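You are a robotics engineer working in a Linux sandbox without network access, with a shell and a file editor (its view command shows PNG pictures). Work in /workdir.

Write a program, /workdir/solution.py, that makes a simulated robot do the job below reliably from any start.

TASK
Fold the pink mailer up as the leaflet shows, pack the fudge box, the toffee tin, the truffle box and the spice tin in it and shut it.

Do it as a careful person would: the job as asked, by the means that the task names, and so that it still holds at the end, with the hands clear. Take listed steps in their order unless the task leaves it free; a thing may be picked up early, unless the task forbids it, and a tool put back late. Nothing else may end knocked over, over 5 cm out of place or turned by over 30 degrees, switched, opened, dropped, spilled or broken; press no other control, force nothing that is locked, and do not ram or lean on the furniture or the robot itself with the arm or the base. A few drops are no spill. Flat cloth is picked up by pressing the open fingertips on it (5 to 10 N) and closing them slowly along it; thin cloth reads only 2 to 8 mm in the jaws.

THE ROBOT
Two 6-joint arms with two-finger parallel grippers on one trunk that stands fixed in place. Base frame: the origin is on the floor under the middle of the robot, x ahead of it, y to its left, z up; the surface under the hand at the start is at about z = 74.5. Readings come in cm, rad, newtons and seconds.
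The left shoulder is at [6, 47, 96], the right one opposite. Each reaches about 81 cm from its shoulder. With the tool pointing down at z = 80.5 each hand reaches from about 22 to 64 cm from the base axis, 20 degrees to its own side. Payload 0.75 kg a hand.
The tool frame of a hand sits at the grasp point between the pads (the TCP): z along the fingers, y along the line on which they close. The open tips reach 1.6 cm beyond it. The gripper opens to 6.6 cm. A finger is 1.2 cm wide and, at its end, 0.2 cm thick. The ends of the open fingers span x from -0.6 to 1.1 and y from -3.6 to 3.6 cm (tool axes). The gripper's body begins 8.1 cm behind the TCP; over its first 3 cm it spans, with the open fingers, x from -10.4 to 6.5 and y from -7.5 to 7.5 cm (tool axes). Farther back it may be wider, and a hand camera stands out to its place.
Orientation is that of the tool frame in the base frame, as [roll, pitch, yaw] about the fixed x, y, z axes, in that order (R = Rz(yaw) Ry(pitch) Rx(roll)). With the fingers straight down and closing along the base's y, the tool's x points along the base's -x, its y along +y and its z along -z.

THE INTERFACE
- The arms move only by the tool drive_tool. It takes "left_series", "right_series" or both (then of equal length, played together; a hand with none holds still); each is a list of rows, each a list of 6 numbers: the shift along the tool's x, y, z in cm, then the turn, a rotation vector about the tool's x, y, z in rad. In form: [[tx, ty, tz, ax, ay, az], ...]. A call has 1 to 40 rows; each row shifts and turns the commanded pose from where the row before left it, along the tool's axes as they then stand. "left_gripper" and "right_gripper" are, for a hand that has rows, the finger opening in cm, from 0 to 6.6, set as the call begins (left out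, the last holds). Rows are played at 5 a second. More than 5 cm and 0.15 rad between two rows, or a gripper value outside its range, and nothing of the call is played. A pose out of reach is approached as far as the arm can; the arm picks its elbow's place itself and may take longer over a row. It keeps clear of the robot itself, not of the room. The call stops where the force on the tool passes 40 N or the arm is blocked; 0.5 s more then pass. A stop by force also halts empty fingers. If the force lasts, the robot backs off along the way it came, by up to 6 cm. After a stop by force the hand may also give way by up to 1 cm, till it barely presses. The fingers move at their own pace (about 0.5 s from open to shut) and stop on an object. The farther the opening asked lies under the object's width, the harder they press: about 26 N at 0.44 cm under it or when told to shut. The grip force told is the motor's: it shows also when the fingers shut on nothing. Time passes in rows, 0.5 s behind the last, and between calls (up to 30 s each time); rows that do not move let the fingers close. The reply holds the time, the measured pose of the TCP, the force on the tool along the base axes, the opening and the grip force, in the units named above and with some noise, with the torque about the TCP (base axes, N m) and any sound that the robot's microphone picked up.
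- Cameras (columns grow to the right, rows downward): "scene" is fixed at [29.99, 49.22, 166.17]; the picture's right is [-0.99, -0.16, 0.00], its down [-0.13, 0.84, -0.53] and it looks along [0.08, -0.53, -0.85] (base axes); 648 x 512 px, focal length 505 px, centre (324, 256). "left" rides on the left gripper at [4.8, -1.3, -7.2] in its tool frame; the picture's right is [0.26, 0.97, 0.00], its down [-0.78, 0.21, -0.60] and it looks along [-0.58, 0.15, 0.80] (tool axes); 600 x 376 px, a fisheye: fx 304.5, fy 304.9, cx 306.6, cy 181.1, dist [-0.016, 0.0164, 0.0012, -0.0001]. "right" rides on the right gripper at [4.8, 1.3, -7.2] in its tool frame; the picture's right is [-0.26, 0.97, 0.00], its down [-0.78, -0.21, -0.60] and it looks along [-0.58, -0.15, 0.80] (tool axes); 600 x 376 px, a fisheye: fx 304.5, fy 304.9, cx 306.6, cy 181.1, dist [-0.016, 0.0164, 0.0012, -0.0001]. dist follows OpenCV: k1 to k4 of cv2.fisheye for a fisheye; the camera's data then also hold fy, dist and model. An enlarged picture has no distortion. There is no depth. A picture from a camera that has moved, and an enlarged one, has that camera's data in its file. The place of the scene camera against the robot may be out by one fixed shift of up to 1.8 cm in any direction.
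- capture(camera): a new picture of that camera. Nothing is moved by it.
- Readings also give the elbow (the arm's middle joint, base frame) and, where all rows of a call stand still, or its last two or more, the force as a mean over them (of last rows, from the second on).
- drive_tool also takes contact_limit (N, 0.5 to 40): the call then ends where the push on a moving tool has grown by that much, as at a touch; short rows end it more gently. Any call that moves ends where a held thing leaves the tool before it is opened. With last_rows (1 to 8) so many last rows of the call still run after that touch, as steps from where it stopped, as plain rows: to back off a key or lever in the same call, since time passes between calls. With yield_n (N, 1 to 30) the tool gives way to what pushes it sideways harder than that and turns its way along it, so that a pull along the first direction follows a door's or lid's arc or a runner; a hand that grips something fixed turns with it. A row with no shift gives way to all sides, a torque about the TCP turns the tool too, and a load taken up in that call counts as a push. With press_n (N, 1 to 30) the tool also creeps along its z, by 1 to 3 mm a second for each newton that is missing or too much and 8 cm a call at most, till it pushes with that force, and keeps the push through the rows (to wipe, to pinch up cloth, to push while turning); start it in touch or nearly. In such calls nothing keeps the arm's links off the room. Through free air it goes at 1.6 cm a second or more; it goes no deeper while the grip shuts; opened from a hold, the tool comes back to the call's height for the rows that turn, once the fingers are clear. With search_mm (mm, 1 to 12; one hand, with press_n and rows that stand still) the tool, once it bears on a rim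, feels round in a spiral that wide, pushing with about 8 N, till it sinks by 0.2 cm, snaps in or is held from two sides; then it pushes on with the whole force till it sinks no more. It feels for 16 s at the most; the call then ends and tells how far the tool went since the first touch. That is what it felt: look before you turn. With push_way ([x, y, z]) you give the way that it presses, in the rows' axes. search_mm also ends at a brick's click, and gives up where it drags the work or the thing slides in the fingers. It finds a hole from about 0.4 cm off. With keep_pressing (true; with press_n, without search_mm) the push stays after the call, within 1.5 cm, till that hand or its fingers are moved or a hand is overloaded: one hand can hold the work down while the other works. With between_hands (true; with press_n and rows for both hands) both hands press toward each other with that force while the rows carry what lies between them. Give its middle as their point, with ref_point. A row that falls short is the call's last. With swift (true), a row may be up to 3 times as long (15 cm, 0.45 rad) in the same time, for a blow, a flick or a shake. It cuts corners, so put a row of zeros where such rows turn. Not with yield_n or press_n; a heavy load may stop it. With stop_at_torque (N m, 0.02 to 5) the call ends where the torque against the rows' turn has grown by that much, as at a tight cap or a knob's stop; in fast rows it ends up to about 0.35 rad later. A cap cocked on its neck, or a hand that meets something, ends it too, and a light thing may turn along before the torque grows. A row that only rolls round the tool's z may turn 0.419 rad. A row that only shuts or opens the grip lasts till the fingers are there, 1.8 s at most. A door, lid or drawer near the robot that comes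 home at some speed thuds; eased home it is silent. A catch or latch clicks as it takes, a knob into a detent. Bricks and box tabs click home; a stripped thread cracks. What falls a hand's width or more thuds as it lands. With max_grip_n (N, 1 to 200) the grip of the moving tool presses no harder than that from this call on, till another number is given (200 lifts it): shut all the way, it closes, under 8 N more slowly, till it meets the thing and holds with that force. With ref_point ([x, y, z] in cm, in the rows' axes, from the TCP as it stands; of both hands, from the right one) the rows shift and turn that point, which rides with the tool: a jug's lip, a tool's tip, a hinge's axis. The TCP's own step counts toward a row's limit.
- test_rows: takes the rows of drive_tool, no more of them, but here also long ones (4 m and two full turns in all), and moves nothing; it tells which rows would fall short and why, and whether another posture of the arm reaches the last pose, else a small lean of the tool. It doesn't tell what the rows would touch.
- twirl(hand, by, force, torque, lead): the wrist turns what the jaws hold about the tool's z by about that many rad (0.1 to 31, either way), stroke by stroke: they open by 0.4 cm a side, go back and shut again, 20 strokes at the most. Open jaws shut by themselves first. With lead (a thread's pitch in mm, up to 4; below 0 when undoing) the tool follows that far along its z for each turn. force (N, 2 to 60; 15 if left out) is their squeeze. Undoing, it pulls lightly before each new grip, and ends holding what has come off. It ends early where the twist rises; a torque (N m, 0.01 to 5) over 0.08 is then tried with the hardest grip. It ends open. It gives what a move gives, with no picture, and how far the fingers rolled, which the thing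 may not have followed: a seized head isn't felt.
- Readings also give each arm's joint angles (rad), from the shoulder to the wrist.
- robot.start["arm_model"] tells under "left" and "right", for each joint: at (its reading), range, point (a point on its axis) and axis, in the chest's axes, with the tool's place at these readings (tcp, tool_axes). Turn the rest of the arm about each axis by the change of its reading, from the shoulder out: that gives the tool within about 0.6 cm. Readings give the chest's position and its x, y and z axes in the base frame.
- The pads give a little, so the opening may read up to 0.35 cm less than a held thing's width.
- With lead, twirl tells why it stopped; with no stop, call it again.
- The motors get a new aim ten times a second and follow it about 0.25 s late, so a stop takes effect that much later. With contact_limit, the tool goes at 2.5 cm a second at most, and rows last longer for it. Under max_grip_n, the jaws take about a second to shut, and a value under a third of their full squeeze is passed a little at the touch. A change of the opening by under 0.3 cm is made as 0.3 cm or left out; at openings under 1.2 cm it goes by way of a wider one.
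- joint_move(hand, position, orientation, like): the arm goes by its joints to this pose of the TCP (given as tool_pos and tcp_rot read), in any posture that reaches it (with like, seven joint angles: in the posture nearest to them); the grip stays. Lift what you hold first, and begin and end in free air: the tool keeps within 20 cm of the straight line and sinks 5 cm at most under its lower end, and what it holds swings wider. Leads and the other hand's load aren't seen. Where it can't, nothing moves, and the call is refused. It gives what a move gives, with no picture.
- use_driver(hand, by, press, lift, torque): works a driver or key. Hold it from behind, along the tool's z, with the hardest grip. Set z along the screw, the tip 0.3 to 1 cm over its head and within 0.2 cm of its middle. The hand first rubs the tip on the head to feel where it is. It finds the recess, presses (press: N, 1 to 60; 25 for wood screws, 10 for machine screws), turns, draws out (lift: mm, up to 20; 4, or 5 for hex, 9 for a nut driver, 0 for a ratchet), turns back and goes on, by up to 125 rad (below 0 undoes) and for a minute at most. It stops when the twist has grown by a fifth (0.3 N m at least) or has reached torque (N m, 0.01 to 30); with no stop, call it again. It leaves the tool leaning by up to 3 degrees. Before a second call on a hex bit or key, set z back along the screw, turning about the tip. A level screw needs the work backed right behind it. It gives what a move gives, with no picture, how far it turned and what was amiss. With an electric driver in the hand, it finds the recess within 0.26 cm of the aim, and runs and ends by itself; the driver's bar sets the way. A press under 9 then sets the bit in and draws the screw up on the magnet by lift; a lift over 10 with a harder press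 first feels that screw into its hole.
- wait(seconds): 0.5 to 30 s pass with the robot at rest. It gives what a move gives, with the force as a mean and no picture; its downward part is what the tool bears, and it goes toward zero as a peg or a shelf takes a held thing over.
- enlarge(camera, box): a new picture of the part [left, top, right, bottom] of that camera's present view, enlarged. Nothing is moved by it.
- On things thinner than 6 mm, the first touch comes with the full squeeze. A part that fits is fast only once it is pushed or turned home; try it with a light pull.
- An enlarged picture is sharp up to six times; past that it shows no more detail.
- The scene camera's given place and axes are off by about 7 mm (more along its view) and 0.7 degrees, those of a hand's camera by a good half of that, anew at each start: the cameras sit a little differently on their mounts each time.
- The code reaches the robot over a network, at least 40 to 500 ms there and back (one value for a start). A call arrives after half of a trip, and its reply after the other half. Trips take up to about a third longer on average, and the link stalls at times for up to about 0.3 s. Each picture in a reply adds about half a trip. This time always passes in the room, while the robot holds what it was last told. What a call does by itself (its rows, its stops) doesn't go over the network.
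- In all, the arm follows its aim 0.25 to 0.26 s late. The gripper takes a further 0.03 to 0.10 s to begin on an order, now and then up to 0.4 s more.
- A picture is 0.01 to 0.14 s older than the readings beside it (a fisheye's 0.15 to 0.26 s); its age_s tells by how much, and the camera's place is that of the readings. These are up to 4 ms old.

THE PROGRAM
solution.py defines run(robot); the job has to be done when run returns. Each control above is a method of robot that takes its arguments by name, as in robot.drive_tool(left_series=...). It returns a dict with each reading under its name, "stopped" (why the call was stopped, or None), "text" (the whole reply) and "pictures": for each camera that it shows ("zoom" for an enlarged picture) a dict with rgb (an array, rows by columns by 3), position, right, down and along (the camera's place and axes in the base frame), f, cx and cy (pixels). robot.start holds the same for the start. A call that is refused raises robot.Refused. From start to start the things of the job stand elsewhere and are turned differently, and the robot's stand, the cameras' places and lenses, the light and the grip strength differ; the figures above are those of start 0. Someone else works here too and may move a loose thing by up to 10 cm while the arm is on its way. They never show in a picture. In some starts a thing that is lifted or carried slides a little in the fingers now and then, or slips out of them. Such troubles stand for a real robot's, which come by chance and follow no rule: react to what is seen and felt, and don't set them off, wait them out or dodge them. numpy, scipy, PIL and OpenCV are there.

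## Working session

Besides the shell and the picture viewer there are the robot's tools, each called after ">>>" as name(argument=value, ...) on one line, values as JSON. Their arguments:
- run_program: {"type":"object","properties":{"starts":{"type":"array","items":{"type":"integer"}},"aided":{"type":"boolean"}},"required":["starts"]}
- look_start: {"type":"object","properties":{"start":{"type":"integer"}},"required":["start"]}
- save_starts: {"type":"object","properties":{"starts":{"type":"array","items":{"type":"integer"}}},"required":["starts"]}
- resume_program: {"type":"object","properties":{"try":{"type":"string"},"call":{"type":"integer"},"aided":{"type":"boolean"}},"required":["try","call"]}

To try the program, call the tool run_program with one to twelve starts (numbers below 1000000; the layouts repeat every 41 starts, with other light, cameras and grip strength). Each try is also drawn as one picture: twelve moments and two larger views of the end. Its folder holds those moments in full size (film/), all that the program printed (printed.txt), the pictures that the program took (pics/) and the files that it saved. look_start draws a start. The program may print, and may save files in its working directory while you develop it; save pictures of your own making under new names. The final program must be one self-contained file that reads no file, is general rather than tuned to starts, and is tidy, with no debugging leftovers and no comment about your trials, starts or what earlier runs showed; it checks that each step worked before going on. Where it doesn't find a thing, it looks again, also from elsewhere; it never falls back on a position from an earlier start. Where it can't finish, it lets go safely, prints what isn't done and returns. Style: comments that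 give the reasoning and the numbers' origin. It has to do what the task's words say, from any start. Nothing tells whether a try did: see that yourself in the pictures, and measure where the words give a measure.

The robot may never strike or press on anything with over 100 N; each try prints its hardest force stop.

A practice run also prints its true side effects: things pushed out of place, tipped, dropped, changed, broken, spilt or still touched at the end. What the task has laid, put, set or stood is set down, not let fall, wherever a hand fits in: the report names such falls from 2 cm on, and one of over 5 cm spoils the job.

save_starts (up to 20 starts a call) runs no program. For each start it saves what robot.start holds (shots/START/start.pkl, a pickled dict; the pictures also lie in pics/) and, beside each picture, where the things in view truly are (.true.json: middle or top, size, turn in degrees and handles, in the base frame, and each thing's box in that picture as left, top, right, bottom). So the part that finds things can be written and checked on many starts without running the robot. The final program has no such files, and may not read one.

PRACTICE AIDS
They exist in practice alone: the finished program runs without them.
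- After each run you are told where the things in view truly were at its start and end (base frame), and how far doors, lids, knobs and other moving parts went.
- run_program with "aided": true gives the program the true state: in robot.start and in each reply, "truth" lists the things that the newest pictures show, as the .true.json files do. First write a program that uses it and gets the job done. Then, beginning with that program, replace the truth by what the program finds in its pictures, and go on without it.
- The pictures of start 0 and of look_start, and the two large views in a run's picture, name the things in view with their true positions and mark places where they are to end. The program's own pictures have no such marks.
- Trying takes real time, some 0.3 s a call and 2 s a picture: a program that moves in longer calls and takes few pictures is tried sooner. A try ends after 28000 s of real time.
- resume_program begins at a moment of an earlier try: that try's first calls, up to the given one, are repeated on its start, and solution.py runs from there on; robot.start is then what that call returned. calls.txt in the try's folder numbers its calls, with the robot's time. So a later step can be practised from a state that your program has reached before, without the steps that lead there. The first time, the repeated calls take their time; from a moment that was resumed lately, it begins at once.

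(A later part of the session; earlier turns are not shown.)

```bash
cd /workdir; cat src/4_motion.py
```

```text
# ------------------------------------------------------------------------------------ moving

# Friction and weight leave each joint off its aim (rad): by the first row after a move upward
# in its angle, by the second after a move downward. Measured in free air and refined on the way.
JOINT_LAG = np.array([[-3.5, -8, -13, -4.5, -2, -4], [3.5, 30, 4, 4.5, 8, 4]]) * 1e-3


class Arm:
    """An arm's readings, its calibration and its last orders, the joints kept as the motors count them."""

    def __init__(self, name, side, start):
        self.name, self.side, self.errors, self.lag = name, side, np.zeros(12), JOINT_LAG.copy()
        self.grip, self.load_radius, self.adrift = OPEN, 0.0, False
        self.read(start)
        self.commanded = self.wanted = self.measured
        camera, (position, axes) = start['pictures'][name], pose_of(side, self.measured)
        self.lens = {'size': camera['rgb'].shape[:2], **{key: camera[key] for key in ('f', 'fy', 'cx', 'cy', 'dist')}}
        self.mount = axes.T @ (camera['position'] - position), axes.T @ np.c_[camera['right'], camera['down'], camera['along']]

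    def read(self, reply):
        axes = Rotation.from_euler('xyz', reply[self.name + '_tcp_rot']).as_matrix()
        self.measured = joints_for(self.side, np.array(reply[self.name + '_tool_pos']), axes)
        self.flipped = reply[self.name + '_joint angles'][5] < 0
        self.opening, self.force = reply[self.name + '_opening'], np.linalg.norm(reply[self.name + '_wrist_force'])

    @property
    def q(self):
        return self.measured + self.errors[:6]

    @property
    def goal(self):
        return self.wanted + self.errors[:6]

    def pose(self):
        return pose_of(self.side, self.q)

    def balls(self, q, opening):
        centres, radii = arm_balls(self.side, q, opening)
        if self.load_radius:
            return np.concatenate([centres, pose_of(self.side, q)[0][:, None]], 1), np.r_[radii, self.load_radius]
        return centres, radii

    def line(self, poses, step):
        """Joint angles for straight moves from the present goal through these poses."""
        poses = [pose_of(self.side, self.goal), *poses]
        parts = [between(a, b, pieces(a, b, step, 0.11)) for a, b in zip(poses, poses[1:])]
        return joints_for(self.side, *(np.concatenate(part) for part in zip(*parts)))

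    def orders(self, path, count, raw):
        """Wanted and commanded joints for count rows: the command runs ahead by the expected lag."""
        wanted = np.r_[path, np.repeat(path[-1:], count - len(path), 0)] - self.errors[:6]
        steps = np.diff(np.r_[[self.wanted], wanted], axis=0)
        if joint_margin(path).min() < -0.1 or np.abs(steps).max() > 2:
            raise Setback(f'out of the {self.name} arm\'s reach')
        leads = [self.commanded - self.wanted]
        for step in steps:
            leads.append(np.clip(leads[-1] + 12 * step, -self.lag[1], -self.lag[0]))
        return wanted, wanted if raw else wanted + leads[1:]

    def learn_lag(self, path):
        """After a move through free air: the lag of each joint in the direction in which it last went."""
        run = np.zeros(6)
        for step in np.diff(path, axis=0):
            run = np.where(run * step >= 0, run + step, step)
        surprise = np.clip(self.measured - self.commanded - self.lag, -0.01, 0.01)
        self.lag = np.clip(self.lag + 0.5 * surprise * [run > 0.02, run < -0.02], JOINT_LAG - 0.02, JOINT_LAG + 0.02)
        self.lag[1] = self.lag.max(0)
        self.wanted = self.measured


class Stroke:
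    """Way points of a hand in the mailer's frame: the point that the tool point tips goes to, the
    tool's axes, the opening on the way there and the force with which it is to push."""

    def __init__(self, points, axes, tips=tip(), grips=0.0, loads=0.0, cost=0.0):
        self.points, self.cost, count = np.array(points, float), cost, len(points)
        self.axes, self.grips = np.broadcast_to(axes, (count, 3, 3)), np.broadcast_to(grips, count)
        self.tips, self.loads = np.broadcast_to(tips, (count, 3)), np.broadcast_to(loads, (count, 3))

    def __getitem__(self, part):
        return Stroke(self.points[part], self.axes[part], self.tips[part], self.grips[part], self.loads[part], self.cost)

    def pose(self, mailer, i):
        return mailer.tool_pose(self.points[i], self.axes[i], self.tips[i])


Plan = namedtuple('Plan', 'cost arm stroke holder')
HOLDER_LEANS = [(0, 90)] + list(itertools.product((13, 25, 33, 40), range(10, 200, 30)))


def pressers(side, spots):
    """The ways in which the other hand can hold the card down for the hand of this side; the spots (u, v)
    are given for the left hand, the best first."""
    return [Stroke([(u, side * v, CARD)], lean(-side, tilt, bearing, roll), cost=0.06 * rank + 0.002 * tilt)
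            for rank, (u, v) in enumerate(spots) for tilt, bearing in HOLDER_LEANS for roll in (0, -45, 45, -90, 90)]


def crowding(gap):
    """Cost of passing something with this gap."""
    return np.exp(-np.maximum(gap, -20) / 1.2)


def joint_line(side, corners):
    """Rows along straight lines in joint space, each as long as one row of the drive may be."""
    rows = []
    for start, end in zip(corners, corners[1:]):
        share = np.linspace(0, 1, 41)
        position, axes = pose_of(side, start + share[:, None] * (end - start))
        turns = np.linalg.norm(rotvec(np.swapaxes(axes[:-1], 1, 2) @ axes[1:]), axis=1)
        lengths = np.maximum(np.linalg.norm(np.diff(position, axis=0), axis=1) / 4.2, turns / 0.135)
        spent = np.r_[0, np.cumsum(np.maximum(lengths, np.abs(end - start).max() / 8))]
        rows.append(start + np.interp(np.linspace(0, spent[-1], int(spent[-1]) + 2)[1:], spent, share)[:, None] * (end - start))
    return np.concatenate(rows)


class Hands:
    """Moves both arms about the mailer and the things round it."""

    def __init__(self, robot):
        self.robot, self.random = robot, np.random.default_rng(0)
        self.left, self.right = self.arms = [Arm(name, side, robot.start) for name, side in (('left', 1), ('right', -1))]
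        self.mailer, self.room = Mailer(30, 0, 0), Room()

    def other(self, arm):
        return self.right if arm is self.left else self.left

    def play(self, paths, grips=None, hold=1, raw=False, resumes=3, **options):
        """Drives the arms along their rows of joint angles and waits for hold rows more."""
        count = max(len(path) for path in paths.values()) + hold
        orders = {arm: arm.orders(np.asarray(path), count, raw) for arm, path in paths.items()}
        poses = {arm: list(zip(*pose_of(arm.side, np.r_[[arm.commanded], orders[arm][1]]))) for arm in paths}
        rows, sources = {arm: [] for arm in paths}, []
        for i in range(count):
            split = max(pieces(*poses[arm][i:i + 2], 4.9, 0.148) for arm in paths)
            sources += [i] * split
            for arm in paths:
                chain_of_poses = [poses[arm][i], *zip(*between(*poses[arm][i:i + 2], split))]
                rows[arm] += [np.r_[a[1].T @ (b[0] - a[0]), rotvec(a[1].T @ b[1])].tolist()
                              for a, b in zip(chain_of_poses, chain_of_poses[1:])]
        for arm, grip in (grips or {}).items():
            arm.grip = options[arm.name + '_gripper'] = float(np.clip(grip, 0, OPEN))
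        for first in range(0, len(sources), 40):
            reply = self.robot.drive_tool(**{arm.name + '_series': rows[arm][first:first + 40] for arm in paths}, **options)
            for arm in self.arms:
                arm.read(reply)
            if reply['stopped'] or 'out of reach' in reply['text']:
                for arm in self.arms:       # a stop takes the push off both arms
                    arm.commanded = arm.wanted = arm.measured
                    arm.adrift |= not reply['stopped']
                if not reply['stopped']:
                    raise Setback('an arm fell short')
                row = re.search(r'row (\d+)', reply['stopped'])
                # Springy card that slides off a finger is reported like a lost load.
                if 'left the tool' not in reply['stopped'] or any(arm.load_radius for arm in paths) or not resumes:
                    raise Setback(reply['stopped'])
                done = sources[min(first + int(row.group(1)) - 1, len(sources) - 1) if row else first]
                rest = {arm: path[min(done, len(path) - 1):] for arm, path in paths.items()}
                return self.play(rest, None, hold, raw, resumes - 1, **options)
        for arm, (wanted, commanded) in orders.items():
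            arm.wanted, arm.commanded = arm.measured if raw else wanted[-1], commanded[-1]

    def set_grip(self, arms, opening, hold=2, **options):
        self.play({arm: arm.goal[None] for arm in arms}, dict.fromkeys(arms, opening), hold, **options)

    def push(self, arms, force, hold=1):
        """The fingertips press with this force from where they are."""
        self.play({arm: loaded(arm.side, arm.q[None], force, tip()) for arm in arms}, hold=hold)

    def let_go(self, arms, opening, back=7.0):
        """Takes the push off, opens the fingers and draws them back along themselves."""
        self.play({arm: arm.q[None] for arm in arms}, dict.fromkeys(arms, opening))
        self.withdraw(arms, back=back)

    def withdraw(self, arms, back=0.0, up=0.0):
        paths = {}
        for arm in arms:
            position, axes = arm.pose()
            path = arm.line([(position, axes), (position - back * axes[:, 2] + up * Z, axes)], 1.7)
            paths[arm] = path[:1 + int(np.cumprod(joint_margin(path[1:]) > -0.08).sum())]
        self.play(paths, hold=0)

    def anchor(self, arm):
        """Rows are steps from the robot's own aim, which shifts where it could not follow: sets it anew,
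        with the wrist bent the usual way. The left arm counts its joints as the mirror image of the right."""
        position, axes = pose_of(arm.side, arm.commanded)
        like = np.insert(arm.commanded * (-arm.side, 1, 1, -arm.side, 1, -arm.side), 2, 0)
        try:
            arm.read(self.robot.joint_move(hand=arm.name, position=position.tolist(), like=like.tolist(),
                                           orientation=Rotation.from_matrix(axes).as_euler('xyz').tolist()))
        except self.robot.Refused:
            return
        arm.wanted, arm.adrift = arm.measured, False

    # Travel through free air.

    def fixed_gap(self, arm, q, centres, sink=0.0):
        """Distance of the balls' centres from the room and from the slab, which the robot shuns by
        another centimetre, going by its own readings."""
        as_read = centres + (pose_of(arm.side, q - arm.errors[:6])[0] - pose_of(arm.side, q)[0])[..., None, :]
        slab = np.hypot(np.maximum(as_read[..., 0] - SLAB_FACE - 1, 0), np.maximum(as_read[..., 2] - SLAB_TOP - 0.1 - sink, 0))
        return np.minimum(slab, self.room.gap(centres))

    def gaps(self, arm, q, opening, other_q):
        """Room left round the arm at each row, with the other arm at other_q."""
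        centres, radii = arm.balls(q, opening)
        gap = np.minimum(np.minimum(self.mailer.gap(centres), centres[..., 2] - TABLE), self.fixed_gap(arm, q, centres))
        others, other_radii = self.other(arm).balls(other_q[None], OPEN)
        return np.minimum((gap - radii).min(1), ball_gap(centres, radii, others[0], other_radii) - 1)

    def route(self, arm, goal, opening, other_q):
        """Rows to the goal that keep 2.5 cm of room, or near their ends as much as there is; or None."""
        ends = np.array([arm.q, goal])
        end_gaps, (positions, axes) = self.gaps(arm, ends, opening, other_q) - 0.3, pose_of(arm.side, ends)

        def is_clear(rows):
            rows = np.r_[rows, (rows + np.r_[ends[:1], rows[:-1]]) / 2]
            away = np.linalg.norm(pose_of(arm.side, rows)[0][:, None] - positions, axis=2)
            return (self.gaps(arm, rows, opening, other_q) >= np.minimum(2.5, (end_gaps + 0.15 * away).min(1))).all()

        detours = [joint_line(arm.side, ends)]
        if is_clear(detours[0]):
            return detours[0]
        for i in range(240):        # by way of points drawn back from the ends, ever farther afield
            back, up = self.random.uniform(0, (8, 8 + i / 12), (2, 2)).T[..., None]
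            aside = self.random.normal(size=(2, 3)) * (i / 50, i / 50, 0)
            stops = joints_for(arm.side, positions - back * axes[..., 2] + up * Z + aside, axes)
            stops = (stops[:1], stops[1:], stops)[i % 3]
            if joint_margin(stops).min() > 0:
                detours.append(joint_line(arm.side, [ends[0], *stops, goal]))
        return next((rows for rows in sorted(detours[1:], key=len) if is_clear(rows)), None)

    def stay_apart(self, paths):
        count = max(len(path) for path in paths.values())
        left, right = (arm.balls(paths[arm][np.minimum(np.arange(count), len(paths[arm]) - 1)], OPEN) for arm in self.arms)
        gaps = [ball_gap(left[0][i:i + 1], left[1], right[0][i], right[1])[0] for i in range(count)]
        return min(gaps) > min(4, gaps[0] - 0.3, gaps[-1] - 0.3)

    def travel(self, poses, grips=None, may_park=True):
        """Takes the hands to these poses, together where their ways do not meet."""
        goals, grips = {arm: joints_for(arm.side, *pose) for arm, pose in poses.items()}, grips or {}
        if min(joint_margin(goal) for goal in goals.values()) < -0.05:
            raise Setback('a pose is out of reach')
        for order in itertools.permutations(goals):
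            places, paths = {arm: arm.q for arm in self.arms}, {}
            for arm in order:
                others, other_radii = self.other(arm).balls(places[self.other(arm)][None], 0)
                if ball_gap(*arm.balls(goals[arm][None], 0), others[0], other_radii)[0] > (-1 if arm is order[-1] else 2):
                    paths[arm] = self.route(arm, goals[arm], max(arm.grip, grips.get(arm, 0)), places[self.other(arm)])
                if paths.get(arm) is None:
                    break
                places[arm] = goals[arm]
            else:
                for part in [paths] if len(paths) == 2 and self.stay_apart(paths) else [{arm: paths[arm]} for arm in order]:
                    starts = {arm: arm.q for arm in part}
                    self.play(part, {arm: grips[arm] for arm in part if arm in grips})
                    for arm in part:
                        arm.learn_lag(np.r_[[starts[arm]], part[arm]])
                return
        if len(goals) < 2 or not may_park:
            raise Setback('no free way')
        self.travel({arm: self.parking(arm) for arm in goals}, may_park=False)
        self.travel(poses, grips, may_park=False)

    @staticmethod
    def parking(arm):
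        return np.array([32, 31 * arm.side, 100.0]), DOWN

    # Strokes on the card.

    def rate(self, arm, strokes, shapes, bare, sink):
        """Cost of each stroke by the room that it leaves, with the balls that it sweeps.

        shapes gives the creases' angles at each way point; the hand may touch the card within bare of
        its tool point; it may come sink nearer to the slab's top, as a pressing hand stands higher than told.
        """
        points, axes, tips = (np.array([getattr(stroke, part) for stroke in strokes]) for part in ('points', 'axes', 'tips'))
        q = joints_for(arm.side, *self.mailer.tool_pose(points, axes, tips))
        margin = np.where(np.abs(np.diff(q, axis=1)).max((1, 2), initial=0) < 1.5, joint_margin(q).min(1), -1)
        card, fixed, swept = [], [], []
        for i, grip in enumerate(strokes[0].grips):
            centres, radii = arm_balls(arm.side, q[:, i], grip)
            own = np.r_[hand_balls(arm.side, grip)[:, :3], np.full((6, 3), 99)]
            touching = 9.0 * (np.linalg.norm(own - tips[:, i, None], axis=2) < bare)
            for shape in shapes if len(points[0]) == 1 else shapes[i:i + 1]:
                card.append(self.mailer.folded(shape).gap(centres) + touching - radii)
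            table = centres[..., 2] - TABLE + 9.0 * (np.abs(own[:, 2]) < 6)
            fixed.append(np.minimum(table, self.fixed_gap(arm, q[:, i], centres, sink)) - radii)
            swept.append(centres)
        room = np.c_[np.min(card, (0, 2)) + 0.8, np.min(fixed, (0, 2)) + 0.3, 12 * margin]
        cost = crowding(room).sum(1) + 20 * (margin < 0) + [stroke.cost for stroke in strokes]
        return cost, np.concatenate(swept, 1), np.tile(radii, len(swept))

    def plan(self, arm, strokes, shapes, holders=(), bare=4.0, sink=0.0, beside=None):
        """The stroke that leaves most room, with that one of the other hand's holders (strokes of one way
        point) that suits it best; without holders, beside is that arm's posture if it is near."""
        costs, swept, radii = self.rate(arm, strokes, shapes, bare, sink)
        other = self.other(arm)
        if holders:
            holder_costs, holder_balls, holder_radii = self.rate(other, holders, shapes, 2.2, 2.0)
        else:
            beside = joints_for(other.side, *self.parking(other)) if beside is None else beside
            holders, holder_costs, (holder_balls, holder_radii) = [None], np.zeros(1), arm_balls(other.side, beside[None], 0)
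        kept, plans = np.argsort(holder_costs)[:200], []
        for i in np.argsort(costs)[:8]:
            totals = costs[i] + holder_costs[kept] + crowding(ball_gap(holder_balls[kept], holder_radii, swept[i], radii) - 0.7)
            plans.append(Plan(totals.min(), arm, strokes[i], holders[kept[totals.argmin()]]))
        return min(plans, key=lambda plan: plan.cost)

    def approach(self, strokes, park=False):
        """Travels to the strokes' first way points; with park, a hand that has none gets out of the way."""
        poses = {arm: stroke.pose(self.mailer, 0) for arm, stroke in strokes.items()}
        parked = {arm: self.parking(arm) for arm in self.arms if park}
        self.travel({**parked, **poses}, {arm: stroke.grips[0] for arm, stroke in strokes.items()})

    def follow(self, strokes, step=1.2, hold=1, **options):
        """Goes on from the strokes' first way points to their last, in one call for each opening."""
        paths, count = {arm: [] for arm in strokes}, len(next(iter(strokes.values())).points)
        for i in range(1, count):
            ends = {arm: (stroke.pose(self.mailer, i - 1), stroke.pose(self.mailer, i)) for arm, stroke in strokes.items()}
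            rows = max(pieces(*pair, step, 0.11) for pair in ends.values())
            for arm, stroke in strokes.items():
                loads = np.linspace(stroke.loads[i - 1], stroke.loads[i], rows + 1)[1:] @ self.mailer.axes.T
                paths[arm] += list(loaded(arm.side, joints_for(arm.side, *between(*ends[arm], rows)), loads, stroke.tips[i]))
            if i == count - 1 or any(stroke.grips[i + 1] != stroke.grips[i] for stroke in strokes.values()):
                self.play({arm: np.array(path) for arm, path in paths.items()},
                          {arm: stroke.grips[i] for arm, stroke in strokes.items()}, hold, **options)
                paths = {arm: [] for arm in strokes}

    @staticmethod
    def descent(spot, force):
        """The stroke that sets the shut fingertips on a spot from above and presses."""
        return Stroke(spot.points + np.outer((2.5, 0, 0, 0), Z), spot.axes, loads=np.outer((0, 0, 0.5, 1), -force * Z))

    def begin(self, plan):
        """Brings the working hand to its start and has the other press the card to the table.

        Up to 20 N hold against the few newtons that a crease takes; the reading, which has the
        joints' friction in it, has to stay clear of the force stop at 40 N.
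        """
        if plan.cost > 20:
            raise Setback('no room for the move')
        if plan.holder is None:
            return self.approach({plan.arm: plan.stroke}, park=True)
        holder, descent = self.other(plan.arm), self.descent(plan.holder, 10)
        self.approach({holder: descent, plan.arm: plan.stroke})
        self.follow({holder: descent}, 0.8)
        self.push([holder], -np.clip(10 + 0.7 * (32 - holder.force), 10, 20) * Z, hold=0)
```

```bash
cd /workdir; cat src/6_fold.py
```

```text
# ----------------------------------------------------------------------------------- folding

# A crease springs back to about half of the angle that it was bent to, so each is bent well past
# its place. Way points are given for the left side and mirrored.
FLOOR_SPOTS = np.array([(1, -3), (3, -3), (3, -7), (-3.5, -7)])
AT_SLAB = SLAB_FACE + HALF_DEPTH + CARD / 2             # x of the mailer when its back wall lies against the slab
SHOULDER_DOWN, SHOULDER_PLAY = np.eye(6)[1], 0.045      # rad between the aims at which it sinks and rises
# Tilt, lean along the edge and swivel of the hand in the two goes of a pry.
PRY_STYLES = (((20, 15, 12), (40, 15, 15)), ((13, 20, 25), (33, 10, 10)), ((13, 10, 10), (25, 20, 15)))


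def scoop(out, tilt, along, finger):
    """Axes of an open hand whose given finger lies toward out and lowest, leaning along the edge too."""
    level = np.c_[finger * np.cross(Z, out), finger * out, -Z]
    return rot(out, -along) @ rot(np.cross(Z, out), tilt) @ level


def from_front(tilt, lean_about_u=0):
    """Closing along v and leaning toward the front wall, the camera's bracket away from the lid."""
    return rot(X, -lean_about_u) @ rot(Y, -tilt) @ DOWN @ rot(Z, 180)


def chain_of(side, angles):
    return {on_side(side, part): angle for part, angle in zip(('outer', 'top', 'inner'), angles)}


class Folder(Eyes):
    """The moves that make a tray of the flat blank."""

    attempt = 0

    def angle(self, part, side=0):
        return self.mailer.angles[on_side(side, part) if side else part]

    def point(self, panel, angles, point):
        return card_point(panel, {**self.mailer.angles, **angles}, point)

    def until(self, done, move, failure, tries=5):
        """Makes the move and looks, till it is seen to be done."""
        for attempt in range(tries):
            if done():
                return
            self.attempt = attempt
            try:
                move()
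            except Setback as setback:
                print('Trying again:', setback)
                self.recover()
            self.look()
        if not done():
            raise GiveUp(failure)

    def recover(self):
        """Opens the fingers off whatever they pinch and draws the hands back."""
        for arm in self.arms:
            arm.load_radius = 0.0
            try:
                self.play({arm: arm.q[None]}, {arm: arm.opening + 1.5}, max_grip_n=200)
                self.withdraw([arm], back=5, up=1)
            except Setback:
                pass

    def either_hand(self, planner):
        """The better of the two hands' plans; the hands take turns at being favoured."""
        return min((planner(arm) for arm in self.arms),
                   key=lambda plan: plan.cost + 0.3 * (plan.arm is self.arms[self.attempt // 2 % 2]) * (self.attempt > 1))

    def release(self, plan):
        if plan.holder is not None:
            self.withdraw([self.other(plan.arm)], up=3)

    def perform(self, plan, step):
        self.begin(plan)
        self.follow({plan.arm: plan.stroke}, step)
        self.release(plan)

    # Getting under the flat card.

    def pry_plan(self, arm, u, v, height, shape, spots):
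        """Two goes at an edge: the first leaves it a little off the table, so that the second, with the
        finger laid flatter, slides under it."""
        edge, out, strokes = np.array([u, v * arm.side, 0]), arm.side * Y, []
        points = edge + [0.9 * out + 3 * Z, 0.7 * out + 0.7 * Z, height * Z - 1.6 * out]
        for (i, styles), finger, way in itertools.product(enumerate(PRY_STYLES), (1, -1), (1, -1)):
            axes = [rot(Z, way * swivel) @ scoop(out, tilt, way * along, finger) for tilt, along, swivel in styles]
            corners = [tip(finger, grip) - 0.5 * np.sign(each[2, 0]) * X for each in axes for grip in (OPEN, OPEN, 3.6)]
            strokes.append(Stroke([*points, *points], np.repeat(axes, 3, 0), corners, OPEN,
                                  cost=0.2 * ((i - self.attempt) % len(PRY_STYLES))))
        return self.plan(arm, strokes, [{}, {}, shape] * 2, pressers(arm.side, spots), bare=7.2, sink=1.3)

    def pry(self, plan, span, height):
        self.begin(plan)
        self.lift_edge(plan.arm, plan.stroke[:2], span, height)
        self.approach({plan.arm: plan.stroke[3:]})
        self.lift_edge(plan.arm, plan.stroke[3:5], span, height - 1)
        self.release(plan)

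    def lift_edge(self, arm, stroke, span, height):
        """Lifts a flat panel, span from its crease, by friction on its cut edge.

        The lower corner of one finger is set on the table and closed against the edge with a weak grip,
        which keeps the push even while the hand rises along the edge's arc. The table's pressure is dosed
        with the shoulder joint alone, since friction hides such small forces from the readings.
        """
        out = self.mailer.axes @ (arm.side * Y)

        def corner_height(q):
            position, axes = pose_of(arm.side, q)
            return (position + axes @ stroke.tips[0])[2] - TABLE

        self.follow({arm: stroke}, 1)
        slack = (arm.commanded - arm.measured)[1]
        sinking = (corner_height(arm.q) - corner_height(arm.q + 1e-3 * SHOULDER_DOWN)) / 1e-3
        touch = np.outer(np.linspace(0.25, 1, 4), SHOULDER_DOWN) * (corner_height(arm.q) + 0.9) / sinking
        self.play({arm: arm.commanded + arm.errors[:6] + touch}, raw=True)
        position, axes = arm.pose()
        inward = np.linspace(arm.q, joints_for(arm.side, position - 1.1 * out, axes), 3)[1:]
        self.play({arm: inward + (slack + 0.01) * SHOULDER_DOWN}, {arm: 1.6}, hold=3, raw=True, max_grip_n=4.5)
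        lead = (arm.commanded - arm.measured) * (1 - SHOULDER_DOWN)
        self.play({arm: [arm.q + lead + (slack + 0.007) * SHOULDER_DOWN]}, hold=0, raw=True)
        lead = (arm.commanded - arm.measured) * (1 - SHOULDER_DOWN) + (slack - SHOULDER_PLAY) * SHOULDER_DOWN
        (position, axes), rise = arm.pose(), np.linspace(0, height, int(height / 0.35) + 1)[:, None]
        arc = joints_for(arm.side, position + 1.15 * rise * Z - (span - np.sqrt(span ** 2 - rise ** 2)) * out, axes)
        self.play({arm: np.r_[[arm.q + 0.015 * SHOULDER_DOWN], arc] + lead}, hold=0, raw=True)
        position, axes = arm.pose()
        self.play({arm: arm.line([(position + 1.5 * (out + Z), axes)], 1)}, {arm: OPEN}, hold=0, max_grip_n=200)

    def tilt_plan(self, arm, part, u, root, course, spots):
        """Pinches a raised wing or ear at u and swings the stiffer panel that carries it off the table.

        course gives rows of the creases' angles, each with the share of its bend that the part then keeps.
        """
        side, panel, strokes = arm.side, on_side(arm.side, part), []
        index, course = NAMES.index(panel), [({}, 1), *course]
        entry = np.array([self.point(panel, {panel: self.angle(panel) - 15}, (u, side * (root + out), -0.8)) for out in (8.5, 7.4, 3.5)])
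        entry[:, 2] = np.maximum(entry[:, 2], (2.5, 0.45, 0.45))
        for bend in (45, 53, 61):
            shapes = [{**angles, panel: share * bend} for angles, share in course]
            frames = [panel_frames({**self.mailer.angles, **shape})[0] for shape in shapes]
            held = [self.point(panel, shape, (u, side * (root + 2.3), CARD / 2)) for shape in shapes]
            swings = [np.degrees(rotvec(frame[PARENT[index]] @ frames[0][PARENT[index]].T)[1]) for frame in frames]
            for swivel, slip in itertools.product(range(-40, 41, 10), (0, 0.3, 0.6)):       # the pads can turn on the card
                axes = [frames[0][PARENT[index]] @ lean(side, 44) @ rot(Y, swivel)] * 3
                axes += [frame[index] @ lean(side, 89) @ rot(Y, swivel - slip * swing) for frame, swing in zip(frames, swings)]
                strokes.append(Stroke([*entry, *held], axes, [tip(side, 4.5)] * 3 + [tip()] * len(held), [4.5] * 3 + [0] * len(held),
                                      cost=0.01 * (abs(swivel) + bend - 45 + slip * np.abs(swings).max())))
        return self.plan(arm, strokes, [{}] * 3 + shapes, pressers(side, spots), bare=6)

    def tilt(self, plan):
        self.begin(plan)
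        self.follow({plan.arm: plan.stroke[:4]}, 0.8, hold=2)
        if plan.arm.opening < 0.08:
            raise Setback('the card is not between the fingers')
        self.follow({plan.arm: plan.stroke[3:]})
        self.let_go([plan.arm], 3.5, back=6)
        self.release(plan)

    def lift_by(self, part, u, root, rim, course, pry_spots, tilt_spots, rests):
        """The next move toward getting a panel off the table by one of its two wings or ears, which reach
        from root to rim. rests are the angles at which its creases and, last, that part then stay."""
        def is_raised(arm):
            return self.point(on_side(arm.side, part), {}, (u, rim * arm.side, 0))[2] > 0.7

        def planner(arm):
            tilting = self.tilt_plan(arm, part, u, root, course, tilt_spots)
            if is_raised(arm):
                return tilting._replace(cost=tilting.cost - 0.1 * self.angle(part, arm.side))
            prying = self.pry_plan(arm, u, rim, 3.2, {on_side(arm.side, part): 40}, pry_spots)
            return prying._replace(cost=prying.cost + tilting.cost + 1)

        plan = self.either_hand(planner)
        if is_raised(plan.arm):
            self.hopes = {**rests[0], on_side(plan.arm.side, part): rests[1]}
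            self.tilt(plan)
        else:
            self.hopes = {on_side(plan.arm.side, part): 22}
            self.pry(plan, rim - root, 3.2)

    def lift_lid(self):
        """On the way the wing is straightened and the lid bent back a little, out of the side walls' way."""
        course = [({'back': max(back, self.angle('back')), 'lid': lid}, share) for back, lid, share in
                  ((20, 0, 1), (40, 0, 0.8), (62, 0, 0.4), (85, 0, 0), (105, 0, -0.3), (128, -5, -0.5), (90, -22, -0.5), (62, -8, -0.15))]
        self.lift_by('wing', 17.8, 8.15, 13.05, course, [(17.6, v) for v in (3, 0, -3, -6)] + [(14, -3)],
                     [(3, -3), (-3.5, -7), (3, -12), (2, -17.5)], ({'back': 48, 'lid': -5}, -5))

    def raise_back_wall(self):
        self.until(lambda: self.angle('back') > 35 and max(self.angle('wing', 1), self.angle('wing', -1)) < 9,
                   self.lift_lid, 'the lid does not stay up', 10)

    # Front wall and ears.

    def working_place(self):
        """Far enough from the slab for a hand at the front wall, square to the robot and clear of the boards."""
        start, ends = self.mailer.vector()[:3], np.array([(u, v, 0.5) for u in (-6, 0, 6) for v in (-21.5, 21.5)])

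        def cost(place):
            way = min(self.room.gap(Mailer(*pose).to_base(ends)).min() for pose in np.linspace(start, place, 5)[1:])
            return (crowding(self.room.gap(Mailer(*place).to_base(ends)).min() - 2.5) + crowding(way)
                    + np.abs(place - (35.5, 0, 0)) @ (0.05, 0.02, 0.01))

        return min(np.array(list(itertools.product((35.5, 37), range(-12, 9, 2), range(-12, 13, 6)))), key=cost)

    def drag(self, place):
        """Both hands press on the flat side walls and slide the mailer."""
        spots = {arm: self.descent(Stroke([(1, 17.5 * arm.side, CARD)], self.mailer.axes.T @ DOWN), 10) for arm in self.arms}
        self.approach(spots)
        self.follow(spots, 0.8)
        start = self.mailer.vector()[:3]
        pull = 3 * unit(np.r_[(place - start)[:2], 1e-6]) - 10 * Z
        self.play({arm: loaded(arm.side, self.carried(arm, spot, place, 0.8, 2.3), pull, tip()) for arm, spot in spots.items()})
        self.mailer = Mailer(*place, self.mailer.angles)
        self.withdraw(self.arms, up=3)

    def carried(self, arm, stroke, place, step=1.0, turn=5.0):
        """Rows in which the hand keeps the stroke's last pose on the mailer while that goes to place."""
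        start = self.mailer.vector()[:3]
        count = int(max(np.linalg.norm((place - start)[:2]) / step, abs(place[2] - start[2]) / turn)) + 2
        poses = [stroke.pose(Mailer(*pose), -1) for pose in np.linspace(start, place, count)]
        return joints_for(arm.side, *(np.array(part) for part in zip(*poses)))

    def settle(self):
        place = self.working_place()
        self.until(lambda: (np.abs(self.mailer.vector()[:3] - place) < (2, 3, 7)).all(), lambda: self.drag(place),
                   'the mailer does not slide to its working place')

    def bend_front_plan(self, arm):
        """One open finger hooks under the front wall's edge and pushes the wall over."""
        front, v = self.angle('front'), 4.5 * arm.side
        below = min(1.7, self.point('front', {}, (-11.48, v, 0))[2] - 0.4)

        def under(angle):
            return self.point('front', {'front': angle}, (-11.48, v, 0)) + (0.22 * below + 0.25, 0, -0.97 * below)

        swings = [front] + [swing for swing in range(25, 122, 12) if swing > front + 5]
        points = [under(front) + (-1.3, 0, 2), under(front) - 1.2 * X]
        points += [under(swing) if swing < 77 else self.point('front', {'front': swing}, (-9.9, v, 0)) for swing in swings]
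        points += [self.point('front', {'front': swing}, (-9.9, v, -0.8)) for swing in (95, 70, 50)] + [(-10.3, v, 8)]
        shapes = [{'front': swing} for swing in (front, front, *swings, 95, 70, 56, 56)]
        strokes = [Stroke(points, scoop(-X, tilt, along, finger), tip(finger, OPEN), OPEN, cost=0.1 * (tilt < 10))
                   for finger in (1, -1) for along in range(-30, 31, 10) for tilt in (13, 7)]
        return self.plan(arm, strokes, shapes, pressers(arm.side, [(3, -3), (3, -7)]), bare=7.2)

    def lift_front(self):
        if self.angle('front') > 9:
            self.hopes = {'front': 56}
            self.perform(self.either_hand(self.bend_front_plan), 1.1)
        else:
            self.lift_by('front ear', -8.4, 9.0, 14.23, [({'front': front}, 1) for front in (15, 31, 46, 23)],
                         FLOOR_SPOTS, FLOOR_SPOTS, ({'front': 14}, 22))

    def raise_front_wall(self):
        self.until(lambda: self.angle('front') > 42, self.lift_front, 'the front wall does not stay up', 10)

    def fold_ear(self, arm, part):
        """The shut fingers come behind an ear and push it round till it lies against its wall."""
        side, ear, sense = arm.side, on_side(arm.side, part), 1 if part == 'back ear' else -1
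        now = self.mailer.angles[ear]
        # Angle, height on the wall, distance from the ear's crease, distance behind it.
        table = [(now, 3.2, 8, 2), (now, 3.2, 4, 1.6)]
        table += [(swing, np.interp(swing, (20, 100), (3, 1.7)), np.interp(swing, (60, 110), (3.8, 4.3)), 0.2)
                  for swing in np.linspace(now + 5, 170, 9)]
        table += [(swing, 2, 4.3, 0.2) for swing in (130, 100, 70)] + [(60, 4, 8, 1.5)]
        points = [self.point(ear, {ear: swing}, (sense * (HALF_DEPTH + up), side * (9 + out), -behind)) for swing, up, out, behind in table]
        shapes = [{ear: max(row[0], 85) if i > 10 else row[0]} for i, row in enumerate(table)]
        strokes = [Stroke(points, [lean(side, tilt, 90 + sense * np.interp(row[0], (30, 150), (first, then)), roll) for row in table])
                   for tilt in (52, 40, 30) for first in (0, 15) for then in (0, -20, -40) for roll in (0, 90, -90)]
        self.hopes = {ear: 85, part.split()[0]: self.angle(part.split()[0])}
        self.perform(self.plan(arm, strokes, shapes, pressers(side, [(0, -3), (0, -7), (2, -13)])), 1.2)

    def fold_ears(self):
        for arm, part in itertools.product(self.arms, ('back ear', 'front ear')):
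            self.until(lambda: self.angle(part, arm.side) > 68, lambda: self.fold_ear(arm, part), 'an ear does not stay folded')

    # Side walls.

    def rim_of_side(self, side):
        return self.point(on_side(side, 'inner'), {}, (0, 21.35 * side, 0))

    def lift_side(self, arm):
        """Bends a side wall in over the floor. It has to stay steep: once front and back wall stand, the
        ears would pin a flat wall to the table, whereas a steep one pushes them in."""
        side = arm.side
        if self.rim_of_side(side)[2] < 0.9:
            self.hopes = chain_of(side, (6, 8, 3))
            return self.pry(self.pry_plan(arm, 0, 21.35, 5, chain_of(side, (20, 10, 10)), [(0, -3), (0, 0), (0, 3)]), 9, 5)
        # The fingertips' v and w, and the three creases.
        table = np.array([(23.5, 2.5, 6, 8, 3), (23, 0.5, 6, 8, 3), (20.3, 0.5, 6, 8, 3), (19, 1.7, 10, 12, 4), (17.5, 4, 18, 25, 10),
                          (15, 6.5, 25, 38, 16), (12.5, 7, 52, 30, 15), (10.5, 4.8, 76, 12, 16), (6.4, 3.7, 128, 10, 16),
                          (10, 4.5, 85, 10, 16), (13.5, 4.2, 53, 10, 16), (20, 6, 53, 10, 16)])
        strokes = [Stroke(np.c_[0 * table[:, 0], side * table[:, 0], table[:, 1]], lean(side, tilt, bearing, roll), cost=0.01 * abs(tilt - 42))
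                   for tilt in (35, 42, 49) for bearing in (60, 75, 90) for roll in (0, 180)]
        self.hopes = chain_of(side, (55, 10, 15))
        self.perform(self.plan(arm, strokes, [chain_of(side, row[2:]) for row in table], pressers(side, [(0, -3), (0, -6), (-3, -3), (3, -3)]), bare=6), 1.1)

    def raise_sides(self):
        for arm in self.arms:
            self.until(lambda: self.angle('outer', arm.side) > 38, lambda: self.lift_side(arm), 'a side wall does not come up', 8)

    def front_grasp(self, v, axes):
        """The stroke that takes the front wall between the fingers and stands it upright."""
        u = min(self.point('front', {}, (-11.5, v, 0))[0] + 2, -HALF_DEPTH)
        w = 3.4 if any(item.packed for item in self.room.items) else 2.1
        return Stroke([(u, v, w) - 6.5 * axes[:, 2], (u, v, w), (-HALF_DEPTH, v, w)], axes, grips=(OPEN, OPEN, 0))

    @staticmethod
    def pinch(point, axes, opening):
        return Stroke([point - 6 * axes[:, 2], point, point], axes, grips=(opening, opening, 0))

    def grasp(self, arm, stroke):
        self.approach({arm: stroke}, park=True)
        self.follow({arm: stroke[:2]}, 1.5)
        self.follow({arm: stroke[1:]}, 0.6, hold=3)
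        if not 0.08 < arm.opening < 1.6:
            raise Setback('the wall is not between the fingers')

    def carry(self, arm, stroke, place):
        self.play({arm: self.carried(arm, stroke, place)})
        self.mailer = Mailer(*place, self.mailer.angles)

    def carry_margin(self, arm, stroke, place):
        rows = self.carried(arm, stroke, place)
        return joint_margin(rows).min() if np.abs(np.diff(rows, axis=0)).max() < 1 else -1

    def nearest_turn(self, yaw):
        return self.mailer.yaw + (yaw - self.mailer.yaw + 180) % 360 - 180

    def turn(self, x, yaw):
        """Slides the mailer by its front wall to x on the middle line, turned to yaw."""
        near = self.nearest_turn(yaw)
        options = [(arm, self.front_grasp(v, lean(1, 0, 90, roll)), np.array([x, 0, goal]))
                   for arm in self.arms for v in (-4, 4) for roll in (90, -90) for goal in (near - 360, near, near + 360)
                   if abs(goal - self.mailer.yaw) < 230]
        arm, stroke, place = max(options, key=lambda option: self.carry_margin(*option))
        self.hopes = {'front': self.angle('front')}
        self.grasp(arm, stroke)
        self.carry(arm, stroke, place)
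        self.let_go([arm], OPEN)

    def turn_to(self, x, yaw, within):
        self.until(lambda: (np.abs(self.mailer.vector()[:3] - (x, 0, self.nearest_turn(yaw))) < within).all(),
                   lambda: self.turn(x, yaw), 'the mailer cannot be turned')

    def is_locked(self, side):
        """An outer wall whose tabs are not in their slots springs far back."""
        return self.angle('outer', side) > 80 and self.angle('top', side) + self.angle('inner', side) > 165

    def roll_in(self, arm, side, midway):
        """Raises a side wall, rolls its inner half over the ears and squeezes the tabs into their slots.

        The inner finger drags the inner wall down while the outer one, leaning on the outer wall, keeps
        that upright; the squeeze comes low down, where it swings the tabs home.
        """
        # The inner fingertip's v and w, tilt, opening, inward push, and the three creases.
        table = np.array([
            (19, 7, 45, 0, 0, 50, 10, 15), (15, 7, 45, 0, 0, 50, 10, 15), (12.5, 7.7, 45, 0, 1, 55, 30, 15), (10, 8.4, 45, 0, 2, 70, 35, 12),
            (10, 8.4, 45, 3.7, 2, 70, 35, 12), (8, 8.3, 45, 3.7, 3, 90, 35, 12), (6.8, 7.3, 44, 3.7, 4, 90, 50, 15),
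            (6.2, 5.9, 30, 3.7, 4, 90, 75, 20), (5.8, 4.5, 14, 3.7, 3, 90, 90, 30), (5.7, 3.3, 3, 3.7, 2, 90, 90, 45),
            (6.4, 2.8, 0, 3, 1, 90, 90, 55), (6.4, 0.9, 0, 3, 1, 90, 90, 65), (8.4, 1.2, 0, 1, 0, 90, 88, 88)])
        v, w, tilts, grips, pushes = table[:, :5].T
        strokes = [Stroke(np.c_[1.6 + 0 * v, side * v, w],
                          [from_front(np.interp(tilt, (10, 32), (last, first)), side * tilt) for tilt in tilts],
                          [tip(side, grip) for grip in grips], grips, np.outer(pushes, -side * Y), 0.01 * abs(last - first))
                   for first in (0, 7, 14, 21, 28) for last in (21, 28, 35)]
        plan = self.plan(arm, strokes, [chain_of(side, row[5:]) for row in table], bare=9.5, beside=self.other(arm).q)
        self.hopes = chain_of(side, (90, 82, 98))
        self.approach({arm: plan.stroke})
        self.follow({arm: plan.stroke[:4]}, 1)
        midway()
        self.follow({arm: plan.stroke[3:]}, 1)
        self.set_grip([arm], 0, hold=4)
        self.let_go([arm], 4, back=8)

    def seat(self, arm, side):
        """Presses the rolled wall's top down, so that the tabs sit fully in their slots."""
        spots = [Stroke([(-2.5, 8.5 * side, 6.4)], rot(Y, -tilt) @ DOWN @ rot(Z, roll), cost=0.01 * abs(tilt - 22))
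                 for tilt in (12, 22, 32) for roll in (90, -90, 180)]
        descent = self.descent(self.plan(arm, spots, [{}], bare=3.5, beside=self.other(arm).q).stroke, 18)
        self.hopes = chain_of(side, (90, 91, 89))
        self.approach({arm: descent})
        self.follow({arm: descent}, 0.8, hold=2)
        self.withdraw([arm], up=3)

    def lock_side(self, holder, side, midway=lambda: None):
        self.look(holder)
        self.roll_in(self.other(holder), side, midway)
        self.look(holder)
        if self.angle('outer', side) > 80 and self.angle('top', side) + self.angle('inner', side) > 150:
            self.seat(self.other(holder), side)

    def back_against_slab(self):
        position, axes = pose_of(1, self.left.goal)
        hold = Stroke([(position - self.mailer.origin) @ self.mailer.axes], self.mailer.axes.T @ axes, tips=0)
        self.carry(self.left, hold, np.array([AT_SLAB, self.mailer.origin[1], self.nearest_turn(180)]))
        self.mailer = self.mailer.folded({'back': 90})
        for _ in range(2):
            self.push([self.left], -10 * X - 4 * Z, hold=2)

    def lock_at_slab(self):
        """Front and back wall must both stand upright while the first side is rolled in, and only one hand
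        is free to hold: so it pinches the front wall and backs the back wall against the slab, the last
        bit of the way only when the side wall has passed the edge of the lid's wing."""
        self.turn_to(35, 180, (4, 4, 20))
        near, clear = (np.array([x, 0, self.nearest_turn(180)]) for x in (AT_SLAB + 1.4, 33))
        stroke = self.front_grasp(-5.5, lean(-1, 15, 90, -90))
        self.hopes = {'front': 90}
        self.grasp(self.left, stroke)
        try:
            self.carry(self.left, stroke, near)
            self.hopes = {'front': 90, 'back': 79}
            self.mailer = self.mailer.folded(self.hopes)
            self.lock_side(self.left, 1, self.back_against_slab)
        except Setback:
            self.let_go([self.right], self.right.opening + 2)
            raise
        finally:        # at the slab it overhangs the table's edge, so it is never let go there
            self.travel({self.right: self.parking(self.right)})
            self.carry(self.left, stroke, clear)
            self.hopes = {**self.hopes, 'front': 85, 'back': 85}
        self.let_go([self.left], OPEN)

    def lock_second_side(self):
        """The finished wall keeps front and back upright now, and is a handle for the other hand."""
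        self.turn_to(33, 180, (2.5, 4, 12))
        self.grasp(self.right, self.pinch((-1.5, 9, 3.4), from_front(25), 4))
        self.push([self.right], -6 * Z)
        self.lock_side(self.right, -1)
        self.let_go([self.right], 4)

    def lock_sides(self):
        self.until(lambda: self.is_locked(1), self.lock_at_slab, 'the first side wall does not lock')
        self.until(lambda: self.is_locked(-1), self.lock_second_side, 'the second side wall does not lock')
```

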